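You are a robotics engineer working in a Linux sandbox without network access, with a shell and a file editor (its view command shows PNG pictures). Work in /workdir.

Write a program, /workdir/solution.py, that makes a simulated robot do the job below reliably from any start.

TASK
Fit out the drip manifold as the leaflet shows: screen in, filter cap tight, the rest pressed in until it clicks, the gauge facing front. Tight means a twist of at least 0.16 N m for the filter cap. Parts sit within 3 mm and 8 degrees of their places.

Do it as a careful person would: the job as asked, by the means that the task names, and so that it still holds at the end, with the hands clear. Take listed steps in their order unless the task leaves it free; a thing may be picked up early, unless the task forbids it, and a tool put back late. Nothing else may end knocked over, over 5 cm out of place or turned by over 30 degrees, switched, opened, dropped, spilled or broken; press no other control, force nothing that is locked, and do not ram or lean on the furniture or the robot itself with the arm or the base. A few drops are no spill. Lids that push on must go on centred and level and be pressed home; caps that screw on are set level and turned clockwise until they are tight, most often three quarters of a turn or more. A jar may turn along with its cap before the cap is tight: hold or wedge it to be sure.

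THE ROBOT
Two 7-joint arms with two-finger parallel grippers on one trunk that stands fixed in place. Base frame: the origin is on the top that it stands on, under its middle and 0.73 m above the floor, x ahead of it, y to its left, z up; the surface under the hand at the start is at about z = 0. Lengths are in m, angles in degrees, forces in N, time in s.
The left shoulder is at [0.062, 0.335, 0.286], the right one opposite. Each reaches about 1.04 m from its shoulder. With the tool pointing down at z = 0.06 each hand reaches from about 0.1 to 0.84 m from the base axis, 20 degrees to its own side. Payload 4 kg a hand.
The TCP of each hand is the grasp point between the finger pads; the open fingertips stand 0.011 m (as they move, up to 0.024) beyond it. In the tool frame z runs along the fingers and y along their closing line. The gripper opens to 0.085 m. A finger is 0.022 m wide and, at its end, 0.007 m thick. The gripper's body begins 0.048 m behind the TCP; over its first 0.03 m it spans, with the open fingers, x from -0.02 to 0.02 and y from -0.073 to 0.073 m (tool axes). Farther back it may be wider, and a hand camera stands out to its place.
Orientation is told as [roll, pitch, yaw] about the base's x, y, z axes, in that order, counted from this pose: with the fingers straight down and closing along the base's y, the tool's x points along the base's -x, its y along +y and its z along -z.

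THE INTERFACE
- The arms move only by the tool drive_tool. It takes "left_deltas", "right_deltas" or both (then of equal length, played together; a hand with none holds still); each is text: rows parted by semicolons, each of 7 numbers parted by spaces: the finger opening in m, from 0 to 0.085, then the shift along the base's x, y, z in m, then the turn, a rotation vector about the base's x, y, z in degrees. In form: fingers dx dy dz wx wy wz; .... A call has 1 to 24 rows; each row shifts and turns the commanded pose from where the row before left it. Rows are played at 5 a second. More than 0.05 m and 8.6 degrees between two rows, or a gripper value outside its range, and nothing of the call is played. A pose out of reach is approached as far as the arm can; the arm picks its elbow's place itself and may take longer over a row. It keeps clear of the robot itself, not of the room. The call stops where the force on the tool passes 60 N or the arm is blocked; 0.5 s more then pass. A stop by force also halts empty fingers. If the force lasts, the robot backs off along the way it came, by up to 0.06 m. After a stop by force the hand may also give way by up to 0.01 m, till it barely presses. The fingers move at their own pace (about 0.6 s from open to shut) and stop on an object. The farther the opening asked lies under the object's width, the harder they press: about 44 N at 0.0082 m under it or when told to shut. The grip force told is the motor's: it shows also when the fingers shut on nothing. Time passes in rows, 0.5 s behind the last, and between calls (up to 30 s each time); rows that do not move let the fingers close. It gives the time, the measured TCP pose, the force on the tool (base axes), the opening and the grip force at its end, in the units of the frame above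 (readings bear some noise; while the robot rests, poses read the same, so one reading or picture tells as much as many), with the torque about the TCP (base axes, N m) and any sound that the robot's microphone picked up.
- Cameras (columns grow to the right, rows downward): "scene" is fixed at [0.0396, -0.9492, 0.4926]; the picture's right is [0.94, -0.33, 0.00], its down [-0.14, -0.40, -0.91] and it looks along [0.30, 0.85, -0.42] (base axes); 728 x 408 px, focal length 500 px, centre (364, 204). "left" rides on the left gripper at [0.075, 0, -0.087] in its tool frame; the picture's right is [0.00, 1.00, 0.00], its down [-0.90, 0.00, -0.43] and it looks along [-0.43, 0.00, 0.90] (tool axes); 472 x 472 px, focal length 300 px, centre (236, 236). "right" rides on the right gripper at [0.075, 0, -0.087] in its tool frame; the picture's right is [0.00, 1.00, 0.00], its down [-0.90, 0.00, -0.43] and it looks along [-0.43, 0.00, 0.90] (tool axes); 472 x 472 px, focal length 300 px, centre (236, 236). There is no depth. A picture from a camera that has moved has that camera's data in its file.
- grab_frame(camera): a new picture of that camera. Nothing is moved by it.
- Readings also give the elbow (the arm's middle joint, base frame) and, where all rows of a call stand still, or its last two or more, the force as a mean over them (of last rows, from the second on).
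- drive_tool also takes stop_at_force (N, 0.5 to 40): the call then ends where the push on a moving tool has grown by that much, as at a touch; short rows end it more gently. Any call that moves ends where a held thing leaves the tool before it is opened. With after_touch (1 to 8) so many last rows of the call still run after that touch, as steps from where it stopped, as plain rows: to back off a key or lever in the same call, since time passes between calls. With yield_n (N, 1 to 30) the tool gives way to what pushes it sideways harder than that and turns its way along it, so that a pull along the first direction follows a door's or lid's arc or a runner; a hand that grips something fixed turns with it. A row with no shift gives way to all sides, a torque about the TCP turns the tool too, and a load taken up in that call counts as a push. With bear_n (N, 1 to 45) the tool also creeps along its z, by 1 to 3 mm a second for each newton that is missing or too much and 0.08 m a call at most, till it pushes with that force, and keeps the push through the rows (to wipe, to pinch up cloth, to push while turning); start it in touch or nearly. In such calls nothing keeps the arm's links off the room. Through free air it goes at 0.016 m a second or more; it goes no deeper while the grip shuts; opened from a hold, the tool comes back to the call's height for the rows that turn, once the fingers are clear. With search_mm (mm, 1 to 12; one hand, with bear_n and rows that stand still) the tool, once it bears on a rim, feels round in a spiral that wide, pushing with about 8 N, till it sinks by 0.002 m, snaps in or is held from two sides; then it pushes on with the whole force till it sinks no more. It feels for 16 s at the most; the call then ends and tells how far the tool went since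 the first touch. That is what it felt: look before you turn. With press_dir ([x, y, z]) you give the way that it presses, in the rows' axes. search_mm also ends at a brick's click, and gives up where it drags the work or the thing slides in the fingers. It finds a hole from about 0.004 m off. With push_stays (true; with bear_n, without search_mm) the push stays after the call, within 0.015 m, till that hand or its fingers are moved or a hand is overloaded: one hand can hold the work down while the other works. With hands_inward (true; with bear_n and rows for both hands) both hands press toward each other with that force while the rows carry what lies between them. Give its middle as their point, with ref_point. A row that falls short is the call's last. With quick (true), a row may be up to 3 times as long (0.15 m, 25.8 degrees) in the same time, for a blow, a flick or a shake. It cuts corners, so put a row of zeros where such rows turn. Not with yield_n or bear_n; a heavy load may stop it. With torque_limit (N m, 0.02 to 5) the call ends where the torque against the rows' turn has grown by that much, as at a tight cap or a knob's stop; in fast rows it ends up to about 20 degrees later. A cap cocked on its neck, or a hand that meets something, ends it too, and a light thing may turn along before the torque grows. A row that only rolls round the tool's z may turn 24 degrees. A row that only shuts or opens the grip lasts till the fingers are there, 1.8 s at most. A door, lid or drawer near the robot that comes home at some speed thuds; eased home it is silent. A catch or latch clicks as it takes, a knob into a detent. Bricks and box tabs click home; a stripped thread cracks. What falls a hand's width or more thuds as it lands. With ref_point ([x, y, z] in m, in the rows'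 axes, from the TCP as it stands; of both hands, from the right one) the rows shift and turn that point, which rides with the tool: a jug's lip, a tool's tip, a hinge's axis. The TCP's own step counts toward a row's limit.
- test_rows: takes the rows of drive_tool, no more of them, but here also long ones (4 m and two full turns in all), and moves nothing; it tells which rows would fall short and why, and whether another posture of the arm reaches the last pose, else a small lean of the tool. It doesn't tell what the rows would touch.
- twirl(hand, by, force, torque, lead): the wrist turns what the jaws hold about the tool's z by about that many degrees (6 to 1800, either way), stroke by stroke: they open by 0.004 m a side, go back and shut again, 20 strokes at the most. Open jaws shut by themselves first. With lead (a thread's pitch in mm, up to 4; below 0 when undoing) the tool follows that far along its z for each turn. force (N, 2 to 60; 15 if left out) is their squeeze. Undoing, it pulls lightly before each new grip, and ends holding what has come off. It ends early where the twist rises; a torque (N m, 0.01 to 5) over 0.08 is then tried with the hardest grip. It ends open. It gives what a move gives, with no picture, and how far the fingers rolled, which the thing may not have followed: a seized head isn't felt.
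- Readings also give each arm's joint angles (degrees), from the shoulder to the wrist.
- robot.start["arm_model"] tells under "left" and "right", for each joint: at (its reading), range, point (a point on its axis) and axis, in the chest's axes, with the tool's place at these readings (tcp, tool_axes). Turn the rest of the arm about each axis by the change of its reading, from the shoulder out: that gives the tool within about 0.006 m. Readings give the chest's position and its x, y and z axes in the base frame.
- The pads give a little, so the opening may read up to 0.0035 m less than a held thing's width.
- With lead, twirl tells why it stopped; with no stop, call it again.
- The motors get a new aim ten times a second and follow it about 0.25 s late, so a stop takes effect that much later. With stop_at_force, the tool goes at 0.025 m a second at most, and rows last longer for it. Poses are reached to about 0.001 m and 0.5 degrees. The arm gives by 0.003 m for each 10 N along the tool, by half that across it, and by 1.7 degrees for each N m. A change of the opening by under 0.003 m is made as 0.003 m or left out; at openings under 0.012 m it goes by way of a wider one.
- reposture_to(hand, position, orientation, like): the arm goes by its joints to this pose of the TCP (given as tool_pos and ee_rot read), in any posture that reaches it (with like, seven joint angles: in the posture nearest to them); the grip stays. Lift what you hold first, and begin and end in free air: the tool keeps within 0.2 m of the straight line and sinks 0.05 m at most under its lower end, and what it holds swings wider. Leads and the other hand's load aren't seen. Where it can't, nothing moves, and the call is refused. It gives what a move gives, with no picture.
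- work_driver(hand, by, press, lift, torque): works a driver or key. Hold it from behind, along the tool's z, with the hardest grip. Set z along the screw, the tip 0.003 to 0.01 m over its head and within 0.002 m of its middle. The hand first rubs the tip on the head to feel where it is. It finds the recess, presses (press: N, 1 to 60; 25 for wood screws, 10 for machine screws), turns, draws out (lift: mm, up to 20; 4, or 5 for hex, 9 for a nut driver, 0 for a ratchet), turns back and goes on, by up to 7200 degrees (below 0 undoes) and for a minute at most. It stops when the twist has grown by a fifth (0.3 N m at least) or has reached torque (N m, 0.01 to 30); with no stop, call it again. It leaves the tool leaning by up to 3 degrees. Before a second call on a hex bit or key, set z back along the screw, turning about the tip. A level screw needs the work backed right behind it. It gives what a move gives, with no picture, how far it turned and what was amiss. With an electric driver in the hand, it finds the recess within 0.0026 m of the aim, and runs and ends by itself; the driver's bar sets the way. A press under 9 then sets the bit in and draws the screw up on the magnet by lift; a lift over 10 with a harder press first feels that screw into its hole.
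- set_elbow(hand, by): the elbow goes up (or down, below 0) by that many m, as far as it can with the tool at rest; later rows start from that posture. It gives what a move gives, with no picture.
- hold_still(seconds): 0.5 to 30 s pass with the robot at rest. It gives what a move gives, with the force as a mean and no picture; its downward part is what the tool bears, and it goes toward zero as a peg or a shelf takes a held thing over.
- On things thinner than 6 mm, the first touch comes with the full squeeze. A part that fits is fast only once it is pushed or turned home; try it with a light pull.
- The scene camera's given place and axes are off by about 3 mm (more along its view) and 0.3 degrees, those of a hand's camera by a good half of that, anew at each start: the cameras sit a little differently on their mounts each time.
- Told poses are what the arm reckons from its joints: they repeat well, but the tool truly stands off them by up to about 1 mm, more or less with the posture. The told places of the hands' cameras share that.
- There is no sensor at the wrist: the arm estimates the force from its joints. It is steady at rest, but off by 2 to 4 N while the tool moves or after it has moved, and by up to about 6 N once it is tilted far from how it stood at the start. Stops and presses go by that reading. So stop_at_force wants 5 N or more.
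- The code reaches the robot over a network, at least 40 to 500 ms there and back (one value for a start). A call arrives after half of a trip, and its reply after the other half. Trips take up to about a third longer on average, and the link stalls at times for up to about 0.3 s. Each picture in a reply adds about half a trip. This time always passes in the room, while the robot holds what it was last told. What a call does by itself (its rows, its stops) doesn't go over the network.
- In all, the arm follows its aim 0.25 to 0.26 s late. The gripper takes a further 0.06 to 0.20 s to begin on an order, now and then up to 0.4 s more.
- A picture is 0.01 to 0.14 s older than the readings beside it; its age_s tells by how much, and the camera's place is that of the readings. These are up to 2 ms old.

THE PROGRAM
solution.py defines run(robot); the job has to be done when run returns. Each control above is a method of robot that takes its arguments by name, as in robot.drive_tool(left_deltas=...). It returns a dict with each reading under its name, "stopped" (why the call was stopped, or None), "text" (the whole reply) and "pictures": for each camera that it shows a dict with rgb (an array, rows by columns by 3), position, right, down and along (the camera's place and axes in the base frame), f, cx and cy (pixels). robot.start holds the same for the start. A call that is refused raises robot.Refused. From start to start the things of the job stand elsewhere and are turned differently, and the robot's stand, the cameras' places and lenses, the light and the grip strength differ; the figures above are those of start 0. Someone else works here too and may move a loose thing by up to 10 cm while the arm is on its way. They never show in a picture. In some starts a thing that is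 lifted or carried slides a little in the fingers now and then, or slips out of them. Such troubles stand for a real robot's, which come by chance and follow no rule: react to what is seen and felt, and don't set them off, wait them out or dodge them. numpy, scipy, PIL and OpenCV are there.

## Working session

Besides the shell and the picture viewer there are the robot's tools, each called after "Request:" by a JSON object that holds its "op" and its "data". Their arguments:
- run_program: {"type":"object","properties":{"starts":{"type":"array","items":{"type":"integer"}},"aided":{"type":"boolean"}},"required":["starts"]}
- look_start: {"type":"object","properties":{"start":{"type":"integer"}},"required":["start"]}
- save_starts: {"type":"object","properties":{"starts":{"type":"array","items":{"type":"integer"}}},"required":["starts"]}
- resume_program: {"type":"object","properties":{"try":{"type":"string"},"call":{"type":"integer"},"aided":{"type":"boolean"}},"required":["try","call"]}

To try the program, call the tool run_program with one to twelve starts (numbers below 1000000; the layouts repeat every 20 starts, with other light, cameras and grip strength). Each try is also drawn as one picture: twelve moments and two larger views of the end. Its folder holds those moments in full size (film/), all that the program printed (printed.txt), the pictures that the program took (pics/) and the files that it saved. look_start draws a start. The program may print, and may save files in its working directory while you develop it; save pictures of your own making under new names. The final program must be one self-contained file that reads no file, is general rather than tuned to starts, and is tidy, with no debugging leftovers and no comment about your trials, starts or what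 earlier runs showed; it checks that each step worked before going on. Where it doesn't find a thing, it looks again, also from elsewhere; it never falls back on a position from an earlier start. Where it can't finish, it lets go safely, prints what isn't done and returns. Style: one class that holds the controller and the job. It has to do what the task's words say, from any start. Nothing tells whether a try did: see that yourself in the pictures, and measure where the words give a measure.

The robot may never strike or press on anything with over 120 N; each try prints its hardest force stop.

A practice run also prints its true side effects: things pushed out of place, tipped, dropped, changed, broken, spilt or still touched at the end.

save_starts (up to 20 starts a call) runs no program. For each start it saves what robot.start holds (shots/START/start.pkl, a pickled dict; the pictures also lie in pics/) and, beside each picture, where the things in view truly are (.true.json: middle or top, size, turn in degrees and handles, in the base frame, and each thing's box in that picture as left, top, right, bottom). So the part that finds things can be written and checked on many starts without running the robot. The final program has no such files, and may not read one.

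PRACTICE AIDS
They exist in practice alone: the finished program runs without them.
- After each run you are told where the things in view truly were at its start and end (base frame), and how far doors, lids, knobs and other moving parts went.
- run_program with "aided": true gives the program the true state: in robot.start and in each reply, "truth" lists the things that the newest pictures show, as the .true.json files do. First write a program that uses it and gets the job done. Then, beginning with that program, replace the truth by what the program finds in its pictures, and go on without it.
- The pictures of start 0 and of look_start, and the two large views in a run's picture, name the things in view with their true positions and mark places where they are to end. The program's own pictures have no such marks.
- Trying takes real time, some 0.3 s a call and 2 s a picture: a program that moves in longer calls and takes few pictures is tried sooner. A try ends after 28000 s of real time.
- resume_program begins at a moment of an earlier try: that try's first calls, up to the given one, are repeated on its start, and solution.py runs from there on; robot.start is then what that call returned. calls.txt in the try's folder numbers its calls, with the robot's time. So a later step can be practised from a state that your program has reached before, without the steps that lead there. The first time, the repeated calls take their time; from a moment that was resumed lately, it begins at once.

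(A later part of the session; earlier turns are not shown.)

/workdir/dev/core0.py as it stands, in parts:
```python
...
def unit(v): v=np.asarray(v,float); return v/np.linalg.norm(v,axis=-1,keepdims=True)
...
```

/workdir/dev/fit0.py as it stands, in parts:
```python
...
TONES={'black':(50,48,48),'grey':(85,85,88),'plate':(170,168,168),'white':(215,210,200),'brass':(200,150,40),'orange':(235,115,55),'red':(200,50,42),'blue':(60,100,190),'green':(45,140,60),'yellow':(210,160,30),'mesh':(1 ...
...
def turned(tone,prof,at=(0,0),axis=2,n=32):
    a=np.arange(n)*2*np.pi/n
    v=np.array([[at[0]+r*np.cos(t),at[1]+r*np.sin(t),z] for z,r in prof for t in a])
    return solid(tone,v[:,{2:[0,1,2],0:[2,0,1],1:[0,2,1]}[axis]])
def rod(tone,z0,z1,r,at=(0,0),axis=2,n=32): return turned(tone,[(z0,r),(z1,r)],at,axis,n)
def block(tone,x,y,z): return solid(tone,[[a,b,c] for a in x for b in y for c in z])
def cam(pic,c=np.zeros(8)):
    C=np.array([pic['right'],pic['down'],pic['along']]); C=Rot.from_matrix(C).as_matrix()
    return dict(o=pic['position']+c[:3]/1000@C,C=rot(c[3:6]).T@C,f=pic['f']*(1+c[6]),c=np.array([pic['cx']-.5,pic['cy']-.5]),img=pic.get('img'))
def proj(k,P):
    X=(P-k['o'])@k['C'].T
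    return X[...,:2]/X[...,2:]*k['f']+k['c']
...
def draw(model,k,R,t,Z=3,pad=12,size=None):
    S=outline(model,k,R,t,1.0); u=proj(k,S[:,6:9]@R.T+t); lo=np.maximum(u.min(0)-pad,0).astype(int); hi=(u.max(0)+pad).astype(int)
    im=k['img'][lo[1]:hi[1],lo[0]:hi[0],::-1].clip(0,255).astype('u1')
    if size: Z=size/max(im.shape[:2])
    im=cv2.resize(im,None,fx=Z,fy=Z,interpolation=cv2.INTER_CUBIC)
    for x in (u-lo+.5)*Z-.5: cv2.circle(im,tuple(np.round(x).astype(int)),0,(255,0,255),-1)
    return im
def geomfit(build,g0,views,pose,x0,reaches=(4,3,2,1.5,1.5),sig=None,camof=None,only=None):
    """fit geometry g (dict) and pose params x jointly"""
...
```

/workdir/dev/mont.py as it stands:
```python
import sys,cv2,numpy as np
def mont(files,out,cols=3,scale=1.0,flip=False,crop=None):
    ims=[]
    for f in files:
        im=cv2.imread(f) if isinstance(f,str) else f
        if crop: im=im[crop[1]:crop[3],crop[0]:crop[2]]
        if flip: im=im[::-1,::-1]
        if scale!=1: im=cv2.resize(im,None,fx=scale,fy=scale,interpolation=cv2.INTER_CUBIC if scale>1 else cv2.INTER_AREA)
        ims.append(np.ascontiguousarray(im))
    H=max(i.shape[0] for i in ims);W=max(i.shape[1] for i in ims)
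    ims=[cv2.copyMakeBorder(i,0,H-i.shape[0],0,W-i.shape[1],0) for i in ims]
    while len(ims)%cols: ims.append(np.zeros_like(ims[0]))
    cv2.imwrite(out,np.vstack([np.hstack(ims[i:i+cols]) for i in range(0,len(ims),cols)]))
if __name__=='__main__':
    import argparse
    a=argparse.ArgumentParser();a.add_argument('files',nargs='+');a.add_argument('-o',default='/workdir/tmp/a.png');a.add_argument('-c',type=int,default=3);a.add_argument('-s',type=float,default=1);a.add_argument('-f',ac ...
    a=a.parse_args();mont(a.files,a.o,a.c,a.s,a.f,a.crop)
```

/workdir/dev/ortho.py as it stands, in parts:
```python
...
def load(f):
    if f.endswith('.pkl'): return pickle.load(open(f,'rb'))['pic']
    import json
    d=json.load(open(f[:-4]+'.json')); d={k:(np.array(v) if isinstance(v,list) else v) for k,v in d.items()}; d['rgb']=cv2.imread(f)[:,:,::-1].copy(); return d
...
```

View /workdir/tmp/a.png

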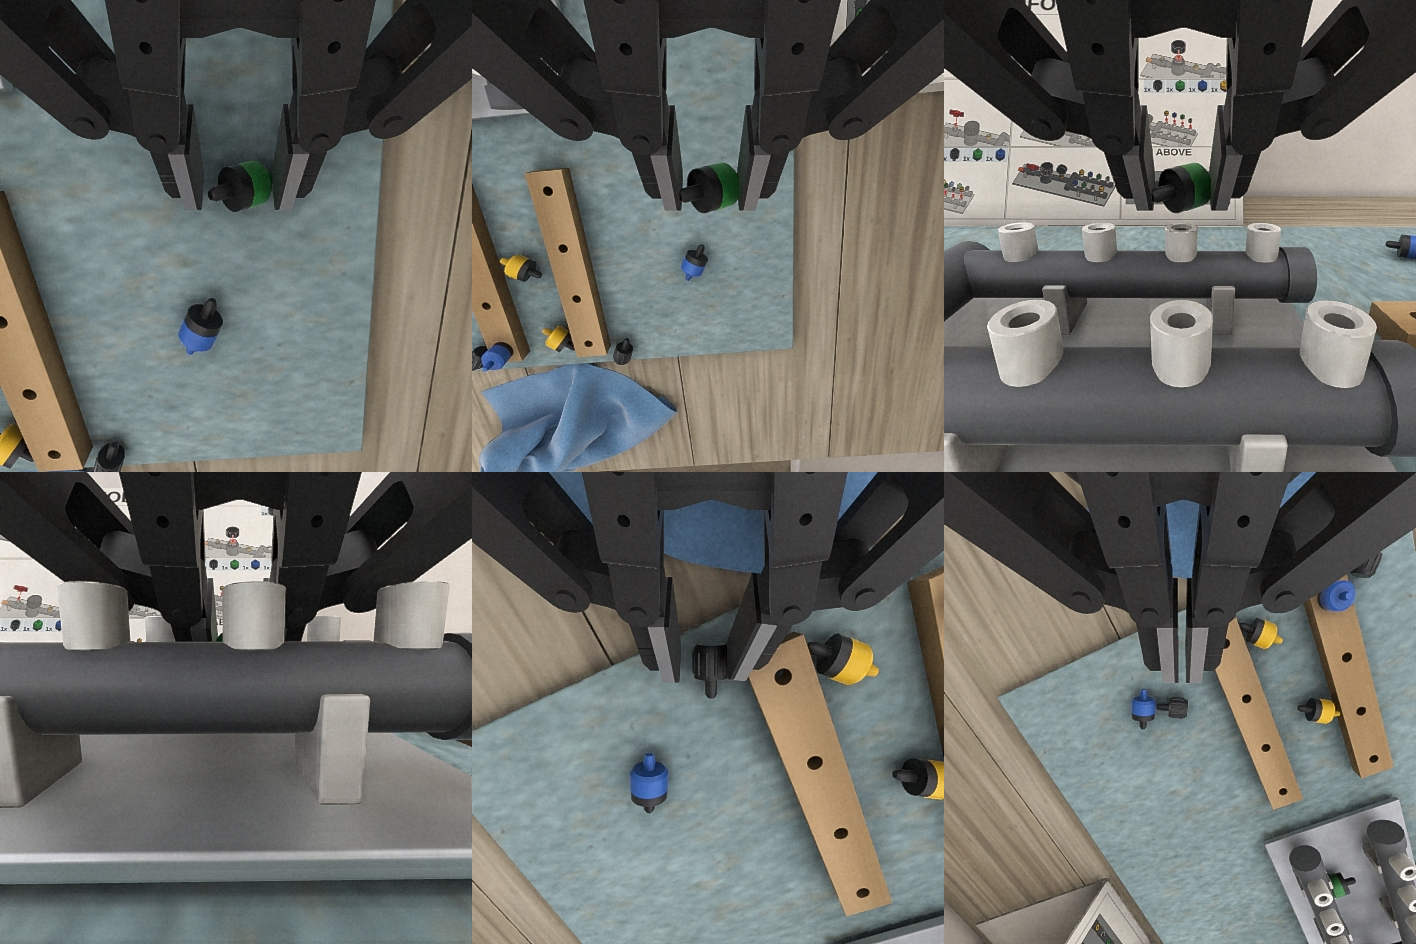

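```bash
cd /workdir
python3 - <<'E'
import sys; sys.path.insert(0,'dev')
from fit0 import *
out=[]
def crop(f,name,sz=45):
    d=pickle.load(open(f,'rb')); v=d['pic']; v['img']=v['rgb'].astype('f4'); k=cam(v)
    t=[t for t in d['st']['truth'] if t['name']==name]
    if not t: return
    P=np.array(t[0]['centre']); u=proj(k,P); dist=(P-k['o'])@k['C'][2]; r=sz/1000/dist*300
    if min(u)<r or u[0]>472-r or u[1]>330: return
    im=cv2.getRectSubPix(v['rgb'],(int(2*r),int(2*r)),tuple(map(float,u)))[::-1,::-1,::-1]
    ang=np.degrees(np.arccos(unit(k['o']-P)[2]))
    out.append((name,ang/dist,cv2.resize((255*(im/255.)**0.75).astype('u1'),(350,350),interpolation=cv2.INTER_CUBIC)))
for f in glob.glob('runs/01[012]*/*left*.pkl')+glob.glob('runs/00[5789]*/*.pkl'):
    try:
        for n in ('filter screen','filter cap','pressure gauge','valve handle'): crop(f,n)
    except Exception as e: pass
ims=[]
for n in ('filter screen','filter cap','pressure gauge'):
    l=sorted([o for o in out if o[0]==n],key=lambda o:-o[1]); print(n,len(l)); ims+=[o[2] for o in l[:8:2]]
mont(ims,'tmp/a.png',4)
E
```

```text
filter screen 28
filter cap 26
pressure gauge 21
```

View /workdir/tmp/a.png

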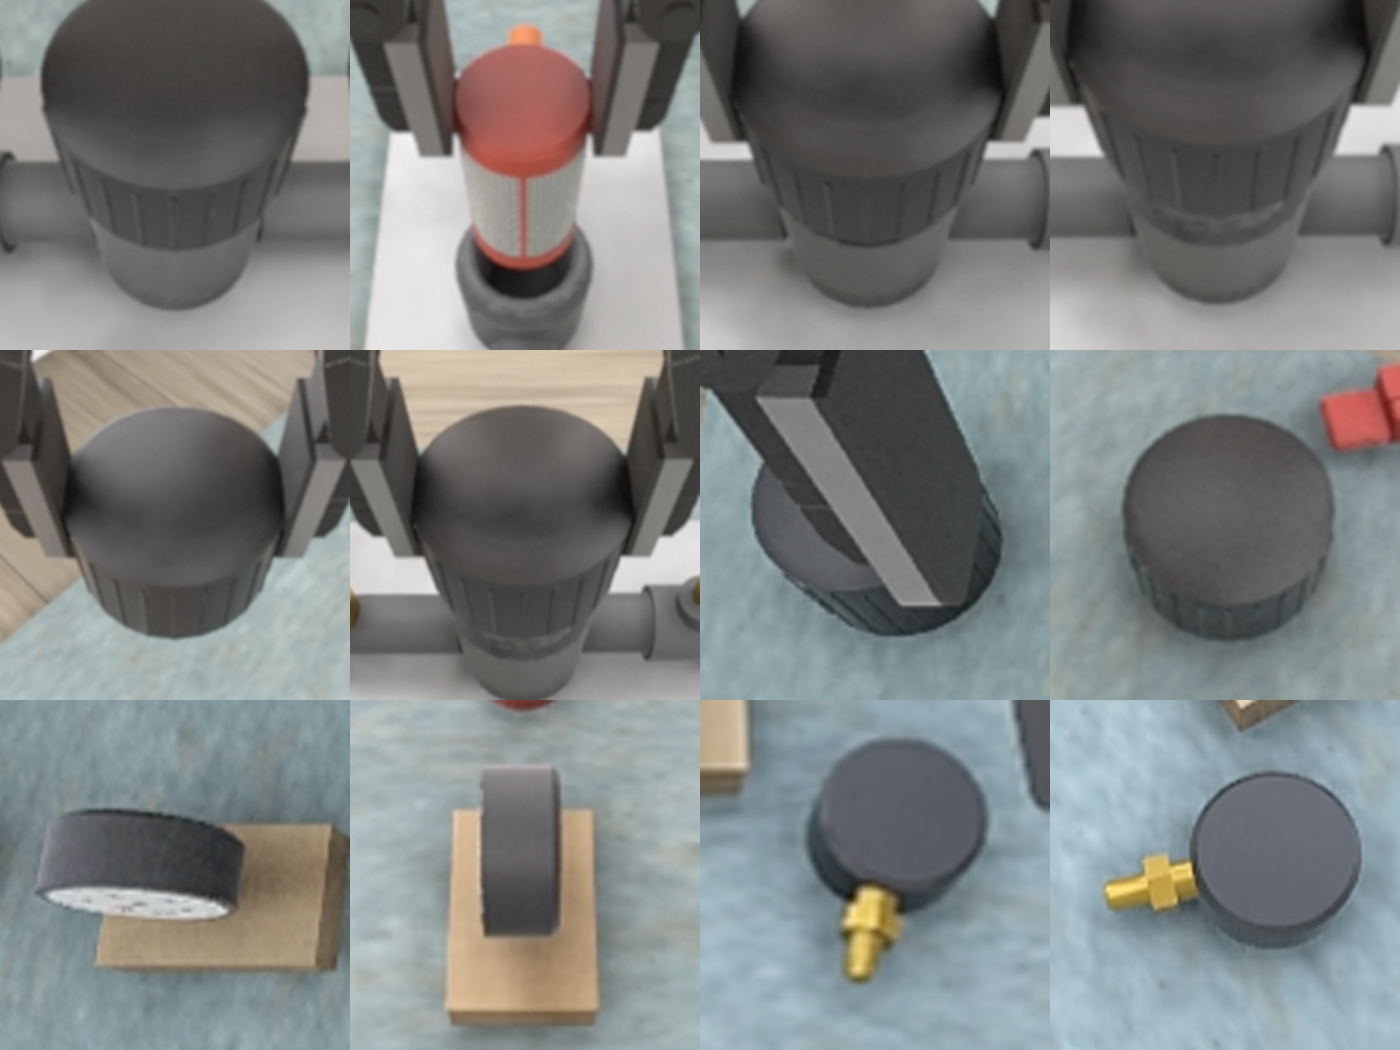

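```bash
cd /workdir; cat > dev/g_board.py <<'E'
from fit0 import *
TONES['mat']=(115,142,146)
def L(f):
    d=pickle.load(open(f,'rb')); v=d['pic']; v['img']=v['rgb'].astype('f4'); v['truth']=d['st']['truth']; v['h']=int('right' in f); return v
import fit0
o0=fit0.outline
def ol(model,k,R,t,step=2.0,only=None):
    S=o0(model,k,R,t,step,only); u=proj(k,S[:,6:9]@R.T+t); return S[(u[:,1]<270)|((abs(u[:,0]-236)<90)&(u[:,1]<400))]
fit0.outline=ol
out=[]
for s in (100,101,117):
    V=[L(f) for f in sorted(glob.glob(f'/workdir/runs/012_start{s}/*.pkl'))]; n=len(V)
    T={t['name']:t for v in V for t in v['truth']}; c=np.array(T['manifold work board']['centre'])*[1,1,0]
    cap=(np.array(T['filter cap']['centre'])-c)*1000; sc=(np.array(T['filter screen']['centre'])-c)*1000
    def build(g):
        m=[block('mat',(-g['mx'],g['mx']),(-g['my'],g['my']),(0,9))]
        for x in (g['x0'],g['x1']):
            m+=[block('wood',(x-g['w'],x+g['w']),(g['y0'],g['y1']),(9,g['z']))]+[rod('hole',g['z'],g['z']+.1,g['hr'],(x,g['hy']-g['dy']*i),n=12) for i in range(4)]
        m+=[block('wood',(g['bx']-g['bw'],g['bx']+g['bw']),(g['by']-g['bl'],g['by']+g['bl']),(9,g['bz']))]
        m+=[turned('black',[(9,g['cr']),(g['cz'],g['cr']),(41,g['ct'])],(cap[0]+g['cx'],cap[1]+g['cy']))]
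        a=(sc[0]+g['sx'],sc[1]+g['sy'])
        m+=[rod('red',g['s1'],71,g['sr'],a),rod('mesh',g['s0'],g['s1'],g['sm'],a),rod('red',9,g['s0'],g['sb'],a)]
        return m
    g=dict(mx=170,my=430,x0=-100,x1=-20,w=14,y0=-412,y1=-238,z=24,hr=3.5,hy=-255,dy=47,bx=20,bw=15,by=260,bl=20,bz=24,cr=26,cz=36,ct=23,cx=0,cy=0,sx=0,sy=0,s1=66,sr=15,s0=13,sm=13.5,sb=14)
    pose=lambda i,x:(np.eye(3),c+x[16+3*i:19+3*i]/1000)
    camof=lambda i,x: cam(V[i],x[8*V[i]['h']:8*V[i]['h']+8]*[1,1,1,1,1,1,.01,0])
    g,x=geomfit(build,g,V,pose,np.zeros(16+3*n),(8,5,3,2,2),np.r_[np.tile([2,2,2,.3,.3,.3,1,1],2),np.full(3*n,0.1)],camof)
    print(x[:16].reshape(2,8).round(2))
    if s==101:
        out+=[draw(build(g),camof(i,x),*pose(i,x),size=700) for i in (0,1,4,n-2)]
mont(out,'/workdir/tmp/a.png',2)
E
time python3 dev/g_board.py
```

```text
rms 0.206 {'mx': 169.32, 'my': 430.71, 'x0': -101.55, 'x1': -20.69, 'w': 13.89, 'y0': -410.56, 'y1': -242.71, 'z': 19.62, 'hr': 3.73, 'hy': -255.41, 'dy': 47.16, 'bx': 19.53, 'bw': 18.99, 'by': 260.69, 'bl': 24.73, 'bz': 26.41, 'cr': 26.09, 'cz': 37.35, 'ct': 24.11, 'cx': -0.24, 'cy': 0.87, 'sx': 0.01, 'sy': 0.52, 's1': 63.35, 'sr': 14.91, 's0': 17.56, 'sm': 14.47, 'sb': 14.88}
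[[-0.8  -0.3   2.08  0.07  0.04  0.01  0.09  0.  ]
 [ 3.81 -1.78  2.36  0.05 -0.52 -0.31 -0.61  0.  ]]
rms 0.222 {'mx': 168.79, 'my': 428.79, 'x0': -100.24, 'x1': -20.24, 'w': 13.41, 'y0': -410.15, 'y1': -241.09, 'z': 22.2, 'hr': 3.48, 'hy': -255.71, 'dy': 46.93, 'bx': 20.83, 'bw': 19.73, 'by': 263.52, 'bl': 25.21, 'bz': 22.38, 'cr': 26.16, 'cz': 35.91, 'ct': 23.0, 'cx': 0.56, 'cy': -0.85, 'sx': 0.96, 'sy': -0.89, 's1': 59.54, 'sr': 14.56, 's0': 15.49, 'sm': 14.8, 'sb': 15.24}
[[-1.95 -2.87  5.06 -0.25  0.5   0.11 -1.59  0.  ]
 [ 2.16 -1.73 -0.49 -0.29 -0.26  0.02  0.73  0.  ]]
rms 0.18 {'mx': 169.27, 'my': 429.66, 'x0': -100.35, 'x1': -19.83, 'w': 13.56, 'y0': -410.58, 'y1': -240.97, 'z': 21.73, 'hr': 3.5, 'hy': -255.61, 'dy': 47.01, 'bx': 20.03, 'bw': 18.9, 'by': 264.9, 'bl': 24.53, 'bz': 28.6, 'cr': 26.23, 'cz': 35.69, 'ct': 23.35, 'cx': 0.03, 'cy': 0.91, 'sx': 0.38, 'sy': -0.2, 's1': 63.25, 'sr': 14.64, 's0': 17.41, 'sm': 14.54, 'sb': 14.06}
[[-0.21  0.04  3.1   0.2  -0.14  0.16 -0.09  0.  ]
 [-2.06 -2.86 -1.08 -0.25  0.44  0.11  0.35  0.  ]]
real	0m17.240s
user	0m20.188s
sys	0m0.188s
```

View /workdir/tmp/a.png

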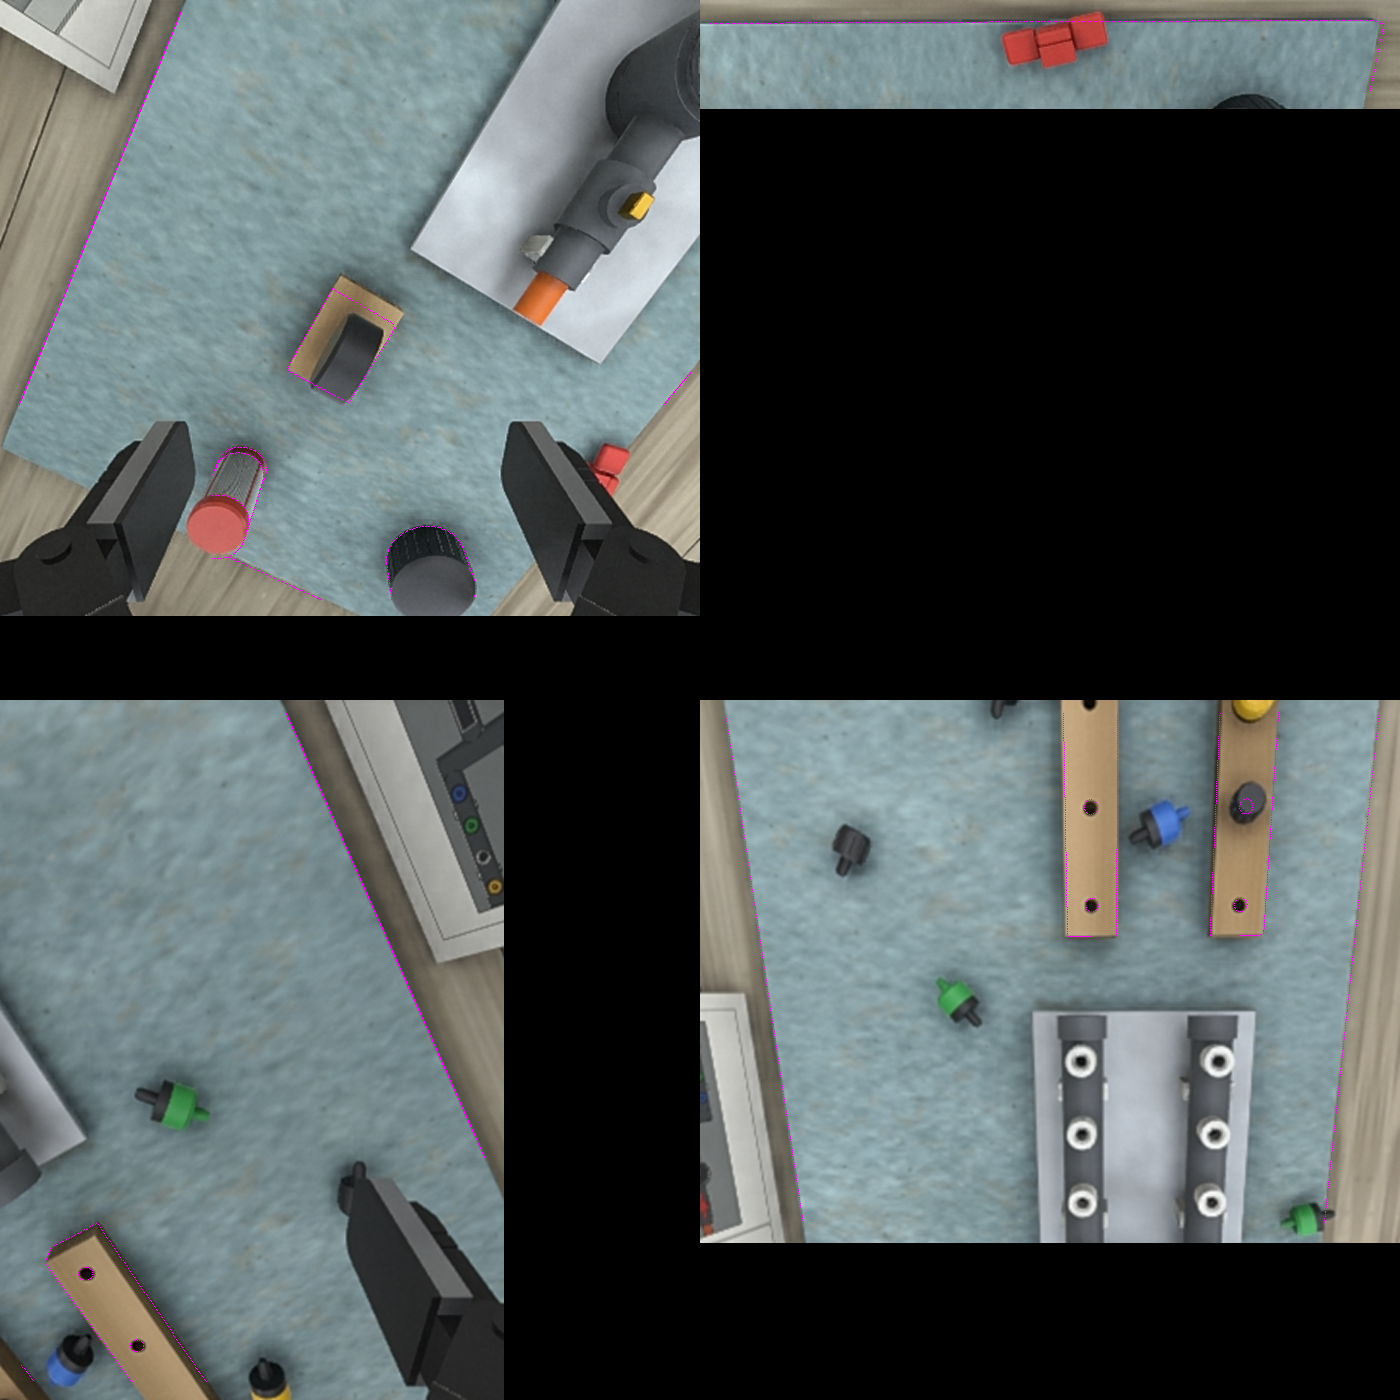

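```bash
cd /workdir; mkdir -p dev/src; cat > dev/src/a_geometry.py <<'E'
"""Fits out the drip manifold as its leaflet shows.

Lengths are in mm and angles in degrees; metres appear only in the calls to the robot.
Things are found by fitting models made of convex solids to the hand cameras' pictures.
"""
from functools import lru_cache
from itertools import product
from types import SimpleNamespace as Bag

import cv2
import numpy as np
from scipy.spatial import ConvexHull
from scipy.spatial.transform import Rotation

X, Y, UP = np.eye(3)
DOWN = np.diag([-1., 1., -1.])


# ---------------------------------------------------------------- geometry

def unit(vector):
    return vector / np.linalg.norm(vector, axis=-1, keepdims=True)


def turn(vector):
    return Rotation.from_rotvec(vector, degrees=True).as_matrix()


def about(axis, angle):
    return turn(np.multiply.outer(angle, axis))


def turn_vector(matrix):
    return Rotation.from_matrix(matrix).as_rotvec(degrees=True)


def frame(rotation=np.eye(3), position=(0, 0, 0)):
    """One or many 4 x 4 poses."""
    pose = np.zeros(np.broadcast_shapes(np.shape(rotation)[:-2], np.shape(position)[:-1]) + (4, 4))
    pose[..., :3, :3], pose[..., :3, 3], pose[..., 3, 3] = rotation, position, 1
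    return pose


def shifted(pose, shift):
    return frame(pose[..., :3, :3], pose[..., :3, 3] + shift)


def carry(pose, points):
    return points @ np.swapaxes(pose[..., :3, :3], -1, -2) + pose[..., None, :3, 3]


def gap(a, b):
    """Distance and angle between two poses."""
    return np.linalg.norm(a[:3, 3] - b[:3, 3]), np.linalg.norm(turn_vector(a[:3, :3] @ b[:3, :3].T))


def solid(tone, points):
    points = np.array(points, float)
    return Bag(tone=tone, points=points, planes=np.unique(ConvexHull(points).equations.round(6), axis=0))


def block(tone, x, y, z):
    return solid(tone, list(product(x, y, z)))


def turned(tone, profile, at=(0, 0), axis='z', sides=24):
    """A solid of revolution from (height, radius) pairs."""
    ring = np.arange(sides) * 2 * np.pi / sides
    points = np.array([(at[0] + r * np.cos(a), at[1] + r * np.sin(a), h) for h, r in profile for a in ring])
    return solid(tone, points[:, {'x': [2, 0, 1], 'y': [0, 2, 1], 'z': [0, 1, 2]}[axis]])


def rod(tone, span, radius, at=(0, 0), axis='z', sides=24):
    return turned(tone, [(h, radius) for h in span], at, axis, sides)


def bore(top, radius, at):
    return rod('hole', (top, top + .1), radius, at, sides=16)


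def placed(solids, pose):
    inverse = np.linalg.inv(pose)
    return [Bag(tone=s.tone, points=carry(pose, s.points), planes=s.planes @ inverse) for s in solids]


def skin(solids, step):
    """Points on the solids' faces, about a step apart."""
    points = []
    for s in solids:
        for a, b, c in s.points[ConvexHull(s.points).simplices]:
            n = int(max(np.linalg.norm([a - b, b - c, c - a], axis=1)) / step * 2) + 1
            points += [a + (b - a) * i / n + (c - a) * j / n for i in range(n + 1) for j in range(n + 1 - i)]
    points = np.vstack([s.points for s in solids] + [points])
    return points[np.unique((points / step).round(), axis=0, return_index=True)[1]]


E
cat > dev/src/b_models.py <<'E'
# ---------------------------------------------------------------- the things of the job

COLOURS = dict(black=(50, 48, 48), grey=(85, 85, 88), plate=(170, 168, 168), white=(215, 210, 200),
               orange=(235, 115, 55), red=(200, 50, 42), blue=(60, 100, 190), green=(45, 140, 60),
               yellow=(205, 155, 35), mesh=(140, 140, 140), wood=(185, 145, 95), hole=(25, 25, 25),
               mat=(115, 142, 146))

MAT_TOP, RACK_TOP, PORT_TOP = 9, 24, 66
RACK_HOLES = list(product((-100, -20), (-255.5, -302.5, -349.5, -396.5)))
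BOARD = ([block('mat', (-170, 170), (-430, 430), (0, MAT_TOP)), block('wood', (0, 40), (230, 290), (MAT_TOP, RACK_TOP))]
         + [block('wood', (x - 14, x + 14), (-411, -241), (MAT_TOP, RACK_TOP)) for x in (-100, -20)]
         + [bore(RACK_TOP, 3.5, at) for at in RACK_HOLES])

# The bench round the board, in the board's frame: wall, window, cloth, and the leaflet's slope in steps.
BENCH = ([block('', (370, 600), (-900, 900), (0, 900)), block('', (-700, 600), (590, 1000), (0, 900)),
          block('', (-200, 70), (-600, -432), (0, 65))]
         + [block('', (178 + z * .57, 370), (-290, 290), (0, z + 15)) for z in range(0, 280, 15)])
TABLE = (-290, 175), (-590, 585)

# The manifold's x runs from the inlet to the outlets, its y to its back; z counts from the table.
PORTS = list(product((35, -35), (62, 100, 138, 176)))
MANIFOLD = ([block('plate', (-200, 200), (-65, 65), (MAT_TOP, 15)),
             rod('orange', (-200, -177.5), 7.9, (0, 43), 'x', 16),
             rod('grey', (-177.5, 38), 11.4, (0, 43), 'x', 16),
             rod('grey', (-47, 47), 12.8, (30.5, 43), 'y', 16),
             rod('grey', (-157.5, -123.5), 14.3, (0, 43), 'x', 16),
             rod('grey', (50, 64), 9, (-140.5, 0), sides=16),
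             block('yellow', (-145.5, -135.5), (-3, 3), (64, 74)),
             rod('grey', (18, 66), 24, (-78, 0)), rod('grey', (66, 77), 21, (-78, 0)), bore(77, 16.2, (-78, 0)),
             rod('yellow', (52, 67), 9, (-12, 0), sides=16), bore(67, 5.5, (-12, 0))]
            + [rod('grey', span, r, (y, 43), 'x', 16) for y in (35, -35) for span, r in (((38, 187), 11.4), ((187, 199), 13.4))]
            + [rod('white', (52, PORT_TOP), 7.7, (x, y), sides=16) for y, x in PORTS]
            + [bore(PORT_TOP, 3.2, (x, y)) for y, x in PORTS])

UPRIGHT, LYING, LYING_OVER, INVERTED = about(X, [0., 90., -90., 180.])


def part(solids, key, rests, spins, holds):
    """A kind of part, with its z pointing up when it is fitted.

    key: the solid by whose colour it is spotted; rests: (turn, height of the middle) as it may stand or lie;
    spins: the turns about z that leave it alike; holds: (closing axis, width, grip point's z, depth, fit to insert).
    """
    return Bag(solids=solids, key=solids[key], rests=rests, spins=frame(about(UP, np.arange(spins) * 360. / spins)),
               holds=holds, points=np.vstack([s.points for s in solids]))


def dripper(colour):
    return part([turned('black', [(-17, 1.8), (-15, 2.8), (-7, 2.8)], sides=12), rod('black', (-7, -2), 9.4),
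                 turned(colour, [(-2, 9.5), (7.5, 9.5), (9.5, 7.7)]), turned(colour, [(9.5, 2.5), (17, 1.9)], sides=12)],
                2, [(LYING, 9.5)], 24, [(Y, 19, 3, 7.5, True), (UP, 34, 0, 6, False)])


KINDS = {
    'screen': part([rod('red', (-31, -23), 15), rod('mesh', (-23, 23), 14.5), rod('red', (23, 31), 15)],
                   2, [(UPRIGHT, 31), (LYING, 15)], 24, [(Y, 30, 26, 7, True), (Y, 30, 0, 9, False)]),
    'cap': part([turned('black', [(-16, 26), (11, 26), (16, 23.3)])],
                0, [(UPRIGHT, 16), (LYING, 26)], 24, [(Y, 52, 2, 7, True)]),
    'handle': part([block('red', (-8.7, 8.7), (-7.5, 7.5), (-10, 2)), block('red', (-8.7, 8.7), (-7, 7), (2, 8)),
                    block('red', (-26, 26), (-2.2, 2.2), (-6.5, 10))],
                   0, [(UPRIGHT, 10), (LYING, 7.5), (LYING_OVER, 7.5)], 2,
                   [(Y, 15, -1, 6, True), (X, 52, 6, 6, False), (UP, 20, 0, 5.5, False)]),
    'gauge': part([rod('black', (-9, 9), 21, (0, 11), 'y'), rod('white', (-9.1, -9), 18.5, (0, 11), 'y'),
                   rod('yellow', (-14, -9), 4, sides=12), rod('yellow', (-20, -14), 7, sides=12),
                   turned('yellow', [(-32, 2.7), (-30, 3.8), (-20, 3.8)], sides=12)],
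                  0, [(LYING, 9), (LYING_OVER, 9)], 1, [(Y, 18, 14, 10, True), (X, 42, 11, 7.5, True), (UP, 64, 0, 6, False)]),
    'blue': dripper('blue'), 'green': dripper('green'), 'yellow': dripper('yellow'),
    'stopper': part([turned('black', [(-12.5, 1.8), (-10.5, 2.8), (-2.5, 2.8)], sides=12),
                     turned('black', [(-2.5, 8), (10.5, 8), (12.5, 6.7)])],
                    1, [(LYING, 8), (INVERTED, 12.5)], 24, [(Y, 16, 8, 6.3, True), (UP, 25, 0, 5.5, False)]),
}

E
cat > dev/src/c_arm.py <<'E'

# ---------------------------------------------------------------- the robot

UPPER_ARM, FOREARM, HAND = 420.9, 314.3, 309.5
SHOULDER = {'left': np.array([60, 330, 285.8]), 'right': np.array([60, -330, 285.8])}
SIDE = {'left': 1, 'right': -1}
OPEN = 85


def fingertip(opening):
    """How far the fingertips stand beyond the TCP."""
    return 24.3 - 57.15 + np.sqrt(57.15 ** 2 - (opening / 2 - 5.6) ** 2)


def gripper(opening):
    """The gripper's solids in the tool frame: fingers, their links, and the body with the camera."""
    tip, inner = fingertip(opening), opening / 2

    def pair(half, outline):
        return [solid('black', [(x, side * y, z) for x in (-half, half) for y, z in outline]) for side in (-1, 1)]

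    fingers = (pair(11, list(product((inner, inner + 7), (tip - 38, tip))))
               + pair(7, [(inner + 7, tip - 5), (inner + 13, tip - 8), (inner + 15, tip - 38), (inner + 7, tip - 38)]))
    links = (pair(13.5, [(inner + 4, tip - 34), (inner + 16, tip - 32), (inner + 33, tip - 42), (inner + 33, tip - 52), (inner + 4, tip - 52)])
             + pair(19, [(inner + 2, tip - 44), (inner + 33, tip - 44), (63 + opening / 7, -75), (40, -95), (6, -58)]))
    body = [block('black', (-20, 20), (-40, 40), (-98, -50)), rod('', (-230, -92), 38, sides=12),
            block('', (-56, -30), (-20, 20), (-120, -82)), block('', (62, 100), (-22, 22), (-116, -82)),
            block('', (36, 88), (-45, 45), (-165, -142)), rod('', (-360, -230), 50, sides=12)]
    return fingers, links, body


E
cat > dev/src/d_vision.py <<'E'
# ---------------------------------------------------------------- seeing

def tone_maps(image):
    """For each tone, how much each pixel looks like it, from -1 to 1."""
    logs = np.log(cv2.GaussianBlur(image, (0, 0), .6) + 12)
    r, b = logs[..., 0] - logs[..., 1], logs[..., 2] - logs[..., 1]
    bright, chroma = image.max(2), np.hypot(r, b)
    maps = dict(red=(r + b / 2 - .42) / .12, blue=(b - .42) / .08, green=(-r - b - .8) / .25,
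                yellow=np.minimum((-b - .8) / .2, (.3 - abs(r - .2)) / .1), black=(118 - 220 * chroma - bright) / 15,
                white=np.minimum((bright - 135) / 20, (.14 - chroma) / .04),
                mat=np.minimum((-r - .1) / .04, (.15 - abs(b - .02)) / .04), metal=(.1 - chroma) / .03)
    return {tone: np.clip(m, -1, 1).astype('f4') for tone, m in maps.items()}


def project(view, points):
    local = (points - view.eye) @ view.axes.T
    return local[..., :2] / np.maximum(local[..., 2:], 1) * view.focal + view.centre


def rays(view, pixels):
    return np.c_[(pixels - view.centre) / view.focal, np.ones(len(pixels))] @ view.axes


def sample(image, pixels):
    pixels = pixels.astype('f4')
    return cv2.remap(image, pixels[..., 0], pixels[..., 1], cv2.INTER_LINEAR)


def in_sight(view, pixels):
    return sample(view.free, pixels[None])[0] > .5


def paint(solids, pose, view, corner=(0, 0), shape=None):
    """A picture of the solids' numbers, counted from 1."""
    canvas = np.zeros(shape or view.image.shape[:2], np.uint8)
    clouds = [carry(pose, s.points) for s in solids]
    for i in np.argsort([-np.linalg.norm(c.mean(0) - view.eye) for c in clouds]):
        if ((clouds[i] - view.eye) @ view.axes[2]).max() > 10:
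            hull = cv2.convexHull(((project(view, clouds[i]) - corner) * 8).round().astype('i4'))
            cv2.fillConvexPoly(canvas, hull, int(i) + 1, shift=3)
    return canvas


def grown(mask, pixels):
    return cv2.dilate(mask.astype('u1'), np.ones((2 * pixels + 1,) * 2, 'u1')) > 0


def nearest_solid(solids, eye, directions):
    """Which solid each ray meets first; len(solids) for none."""
    depth = np.full((len(solids) + 1, len(directions)), np.inf)
    depth[-1] = 1e6
    directions = unit(directions)
    for i, s in enumerate(solids):
        middle = s.points.mean(0) - eye
        radius = np.linalg.norm(s.points - eye - middle, axis=1).max()
        near = np.flatnonzero(middle @ middle - (directions @ middle) ** 2 < radius ** 2)
        slope = directions[near] @ s.planes[:, :3].T + 1e-12
        t = -(s.planes[:, :3] @ eye + s.planes[:, 3]) / slope
        entry, leave = np.where(slope < 0, t, -np.inf).max(1), np.where(slope > 0, t, np.inf).min(1)
        depth[i, near] = np.where((entry < leave) & (entry > 0), entry, np.inf)
    return depth.argmin(0)


def outline(solids, view, step):
    """Visible points where a solid's silhouette borders on another tone: points, picture normals, tones."""
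    found = [np.zeros((0, 6))]
    for i, s in enumerate(solids):
        if ((s.points - view.eye) @ view.axes[2]).min() > 15:
            pixels = project(view, s.points)
            a = cv2.convexHull(pixels.astype('f4'), returnPoints=False)[:, 0]
            b = np.roll(a, -1)
            side = pixels[b] - pixels[a]
            length = np.linalg.norm(side, axis=1) + 1e-9
            ends = np.r_[0, np.cumsum(length)]
            along = np.arange(step / 2, ends[-1], step)
            j = np.searchsorted(ends, along) - 1
            share = ((along - ends[j]) / length[j])[:, None]
            found.append(np.c_[s.points[a[j]] * (1 - share) + s.points[b[j]] * share,
                               side[j, 1] / length[j], -side[j, 0] / length[j], np.full(len(j), i)])
    found = np.vstack(found)
    if len(found):
        found = found[in_sight(view, project(view, found[:, :3]))]
    points, normals, own = found[:, :3], found[:, 3:5], found[:, 5].astype(int)
    pixels = project(view, points)
    inside, outside = (nearest_solid(solids, view.eye, rays(view, pixels + d * normals)) for d in (-.1, 1))
    tones = np.array([s.tone for s in solids] + [''])
    keep = (inside == own) & (tones[inside] != tones[outside])
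    return points[keep], normals[keep], tones[inside[keep]], tones[outside[keep]]


def find_edges(view, pixels, normals, inside, outside, reach):
    """The offset along each normal to the edge between the two tones, and how clear that edge is."""
    offsets = np.arange(-reach - 1.5, reach + 1.6, .5)
    spots = (pixels[:, None] + offsets[:, None] * normals[:, None]).astype('f4')
    profile = cv2.remap(view.image, spots[..., 0], spots[..., 1], cv2.INTER_CUBIC, borderMode=cv2.BORDER_REPLICATE)
    beyond = np.array([COLOURS.get(tone, seen) for tone, seen in zip(outside, profile[:, -3:].mean(1))])
    level = (profile * unit(np.array([COLOURS[tone] for tone in inside]) - beyond + 1e-6)[:, None]).sum(2)
    drop = level[:, :-2] - level[:, 2:]
    j = drop[:, 1:-1].argmax(1) + 1
    before, peak, after = (drop[np.arange(len(j)), j + k] for k in (-1, 0, 1))
    weight = np.where((peak >= before) & (peak >= after) & (peak > 5), np.minimum(peak / 25, 1), 0)
    return offsets[j + 1] + .25 * np.clip((before - after) / np.minimum(before - 2 * peak + after, -1e-6), -1, 1), weight


def adjusted(view, lens):
    """The view with its camera shifted and turned in the camera's own axes."""
    return Bag(**{**vars(view), 'eye': view.eye + lens[:3] @ view.axes, 'axes': turn(lens[3:]).T @ view.axes})


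def fit(solids, pose, views, spread, reaches, axes=np.eye(3), wobble=.4, lens_spread=1e-3, step=2.):
    """Fits a thing's outline to the edges in some views.

    spread tells how far the pose may be off (three shifts and three turns, in the given axes), wobble how far each
    view's place, and lens_spread each hand's camera. Gives the pose, the share of each view's outline that lies on
    an edge, and each hand's camera correction.
    """
    hands = list(SIDE)
    sigma = np.r_[spread, np.tile(lens_spread * np.array([1.5, 1.5, 1.5, .2, .2, .2]), 2), np.full(3 * len(views), wobble + 1e-3)]
    state, start = np.zeros(len(sigma)), pose
    for reach in reaches:
        model, rows, errors, weights, support = placed(solids, pose), [np.zeros((0, len(sigma)))], [], [], []
        for i, view in enumerate(views):
            lens, own = 6 + 6 * hands.index(view.hand), 18 + 3 * i
            view = adjusted(view, state[lens:lens + 6])
            view.eye = view.eye + state[own:own + 3]
            points, normals, inside, outside = outline(model, view, step)
            if len(points) < 8:
                support.append(np.nan)
                continue
            error, weight = find_edges(view, project(view, points), normals, inside, outside, reach)
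            local = (points - view.eye) @ view.axes.T
            slope = np.c_[normals, -(normals * local[:, :2]).sum(1) / local[:, 2]] * view.focal / local[:, 2:]
            world = slope @ view.axes
            row = np.zeros((len(points), len(sigma)))
            row[:, :6] = np.c_[world @ axes, np.radians(np.cross(points - pose[:3, 3], world)) @ axes]
            row[:, lens:lens + 6] = -np.c_[slope, np.radians(np.cross(local, slope))]
            row[:, own:own + 3] = -world
            rows.append(row), errors.extend(error), weights.extend(weight)
            support.append(np.mean((weight > 0) & (abs(error) < 1)))
        rows, errors, change = np.vstack(rows), np.array(errors), np.zeros(len(sigma))
        for _ in range(4):
            weight = np.square(weights) / (1 + ((errors - rows @ change) / (reach / 3)) ** 2)
            change = np.linalg.solve(rows.T @ (rows * weight[:, None]) + np.diag(sigma ** -2.),
                                     rows.T @ (errors * weight) - state / sigma ** 2)
        state += change
        pose = frame(turn(axes @ state[3:6]) @ start[:3, :3], start[:3, 3] + axes @ state[:3])
    return pose, np.array(support), dict(zip(hands, state[6:18].reshape(2, 6)))


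def top_view(views, tone, height, cell=4):
    """A tone as seen from above at some height, each spot taken from the view that looks down on it most steeply."""
    x, y = np.meshgrid(np.arange(-100, 800, cell), np.arange(-800, 800, cell))
    spots = np.stack([x, y, np.full(x.shape, height)], -1)
    merged, best = np.zeros(x.shape, 'f4'), np.zeros(x.shape)
    for view in views:
        pixels = project(view, spots)
        steep = unit(view.eye - spots)[..., 2] * (sample(view.free, pixels) > .5)
        merged, best = np.where(steep > best, sample(view.tones[tone], pixels), merged), np.maximum(steep, best)
    return merged, spots


def find_plate(views, tone, half, height, yaws, cell=4):
    """Where a rectangle of some tone lies, and how well it matches there."""
    merged, spots = top_view(views, tone, height, cell)
    size = [max(abs(about(UP, yaws)[:, k, :2]) @ half) // cell + 6 for k in (0, 1)]
    grid = np.stack(np.meshgrid(*(np.arange(-n, n + 1) * cell for n in size)), -1)
    best = (-np.inf, None)
    for yaw in yaws:
        outside = (abs(grid @ about(UP, yaw)[:2, :2]) - half).max(-1)
        pattern = ((outside < 0) * 1. - ((outside > 4) & (outside < 20))).astype('f4')
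        score = cv2.filter2D(merged, -1, pattern, borderType=cv2.BORDER_CONSTANT) / abs(pattern).sum()
        if score.max() > best[0]:
            best = score.max(), frame(about(UP, yaw), spots.reshape(-1, 3)[score.argmax()] * (1, 1, 0))
    return best


E
cat > dev/build.py <<'E'
import glob,sys
src=''.join(open(f).read() for f in sorted(glob.glob('/workdir/dev/src/*.py')))
open('/workdir/dev/sol.py','w').write(src)
if len(sys.argv)>1:
    extra=''.join(open(f).read() for f in sys.argv[1:] if f!='final')
    open('/workdir/solution.py','w').write(src+extra)
E
cat > dev/dv.py <<'E'
import sys; sys.path.insert(0,'/workdir/dev')
from sol import *
import pickle,glob,time,os
from mont import mont
np.set_printoptions(precision=2,suppress=True,linewidth=200)
def tool_of(st,h): return frame(Rotation.from_euler('xyz',st[h+'_ee_rot'],degrees=True).as_matrix()@DOWN,np.array(st[h+'_tool_pos'])*1000)
def mkview(f,gain=None,h=None):
    d=pickle.load(open(f,'rb')); p=d['pic']; st=d['st']
    h=h or min(SIDE,key=lambda h:np.linalg.norm(np.array(st[h+'_tool_pos'])-p['position']))
    v=Bag(hand=h,raw=p['rgb'],image=p['rgb'].astype('f4'),eye=np.array(p['position'])*1000,axes=Rotation.from_matrix([p['right'],p['down'],p['along']]).as_matrix(),focal=p['f'],centre=np.array([p['cx'],p['cy']])-.5,st=st,name=os.path.basename(f)[:-4],tool=tool_of(st,h))
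    fi,li,bo=gripper(min(85,st[h+'_width']*1000)); v.mask=paint(fi+li+bo[:1],v.tool,v)>0
    free=~grown(v.mask,4); free[:4]=free[-4:]=False; free[:,:4]=free[:,-4:]=False; v.free=free.astype('f4')
    return v
def balance(V):
    for h in SIDE:
        px=np.vstack([v.raw[v.free>0][::7] for v in V if v.hand==h]).astype(float)
        l=np.log(px+12); r=l[:,0]-l[:,1]; b=l[:,2]-l[:,1]
        m=(r<-0.06)&(r>-.45)&(abs(b)<0.2)&(px[:,1]>60); g=np.array(COLOURS['mat'])/np.median(px[m],0)
        for v in V:
            if v.hand==h: v.image=(v.raw*g).astype('f4'); v.tones=tone_maps(v.image); v.gain=g
def show(v,items,Z=1.5,crop=None,gamma=1):
    im=cv2.resize((255*(v.image[:,:,::-1].clip(0,255)/255)**gamma).astype('u1'),None,fx=Z,fy=Z,interpolation=cv2.INTER_CUBIC); U=[]
    for solids,pose in items:
        P=outline(placed(solids,pose),v,1.5)[0]
        if len(P):
            u=(project(v,P)+.5)*Z-.5; U.append(u)
            for x in u: cv2.circle(im,tuple(np.round(x).astype(int)),0,(255,0,255),-1)
    if crop and U:
        c=np.vstack(U); c=(c.min(0)+c.max(0))/2; im=cv2.getRectSubPix(im,(crop,crop),tuple(map(float,c)))
    return im
def truth(V): 
    T={}
    for v in V:
        for t in v.st.get('truth',[]): T[(t['name'],tuple(t['centre']))]=t
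    return list(T.values())
E
python3 dev/build.py; cat > tmp/t1.py <<'E'
import sys; sys.path.insert(0,'/workdir/dev')
from dv import *
ims=[]
for f in ['012_start100/s_right0','013_start16/pre_gre','013_start16/held_bla','013_start16/in_gre']+[g[5:-4] for g in sorted(glob.glob('runs/011_start16/*.pkl')+glob.glob('runs/008_start16/*.pkl'))[:12:6]]:
    v=mkview('runs/'+f+'.pkl'); im=(255*(v.raw[:,:,::-1]/255)**.6).astype('u1').copy()
    cs,_=cv2.findContours(v.mask.astype('u1'),cv2.RETR_LIST,cv2.CHAIN_APPROX_NONE); cv2.drawContours(im,cs,-1,(255,0,255),1); ims.append(im)
mont(ims,'tmp/a.png',3)
E
python3 tmp/t1.py
```

```text
(no output)
```

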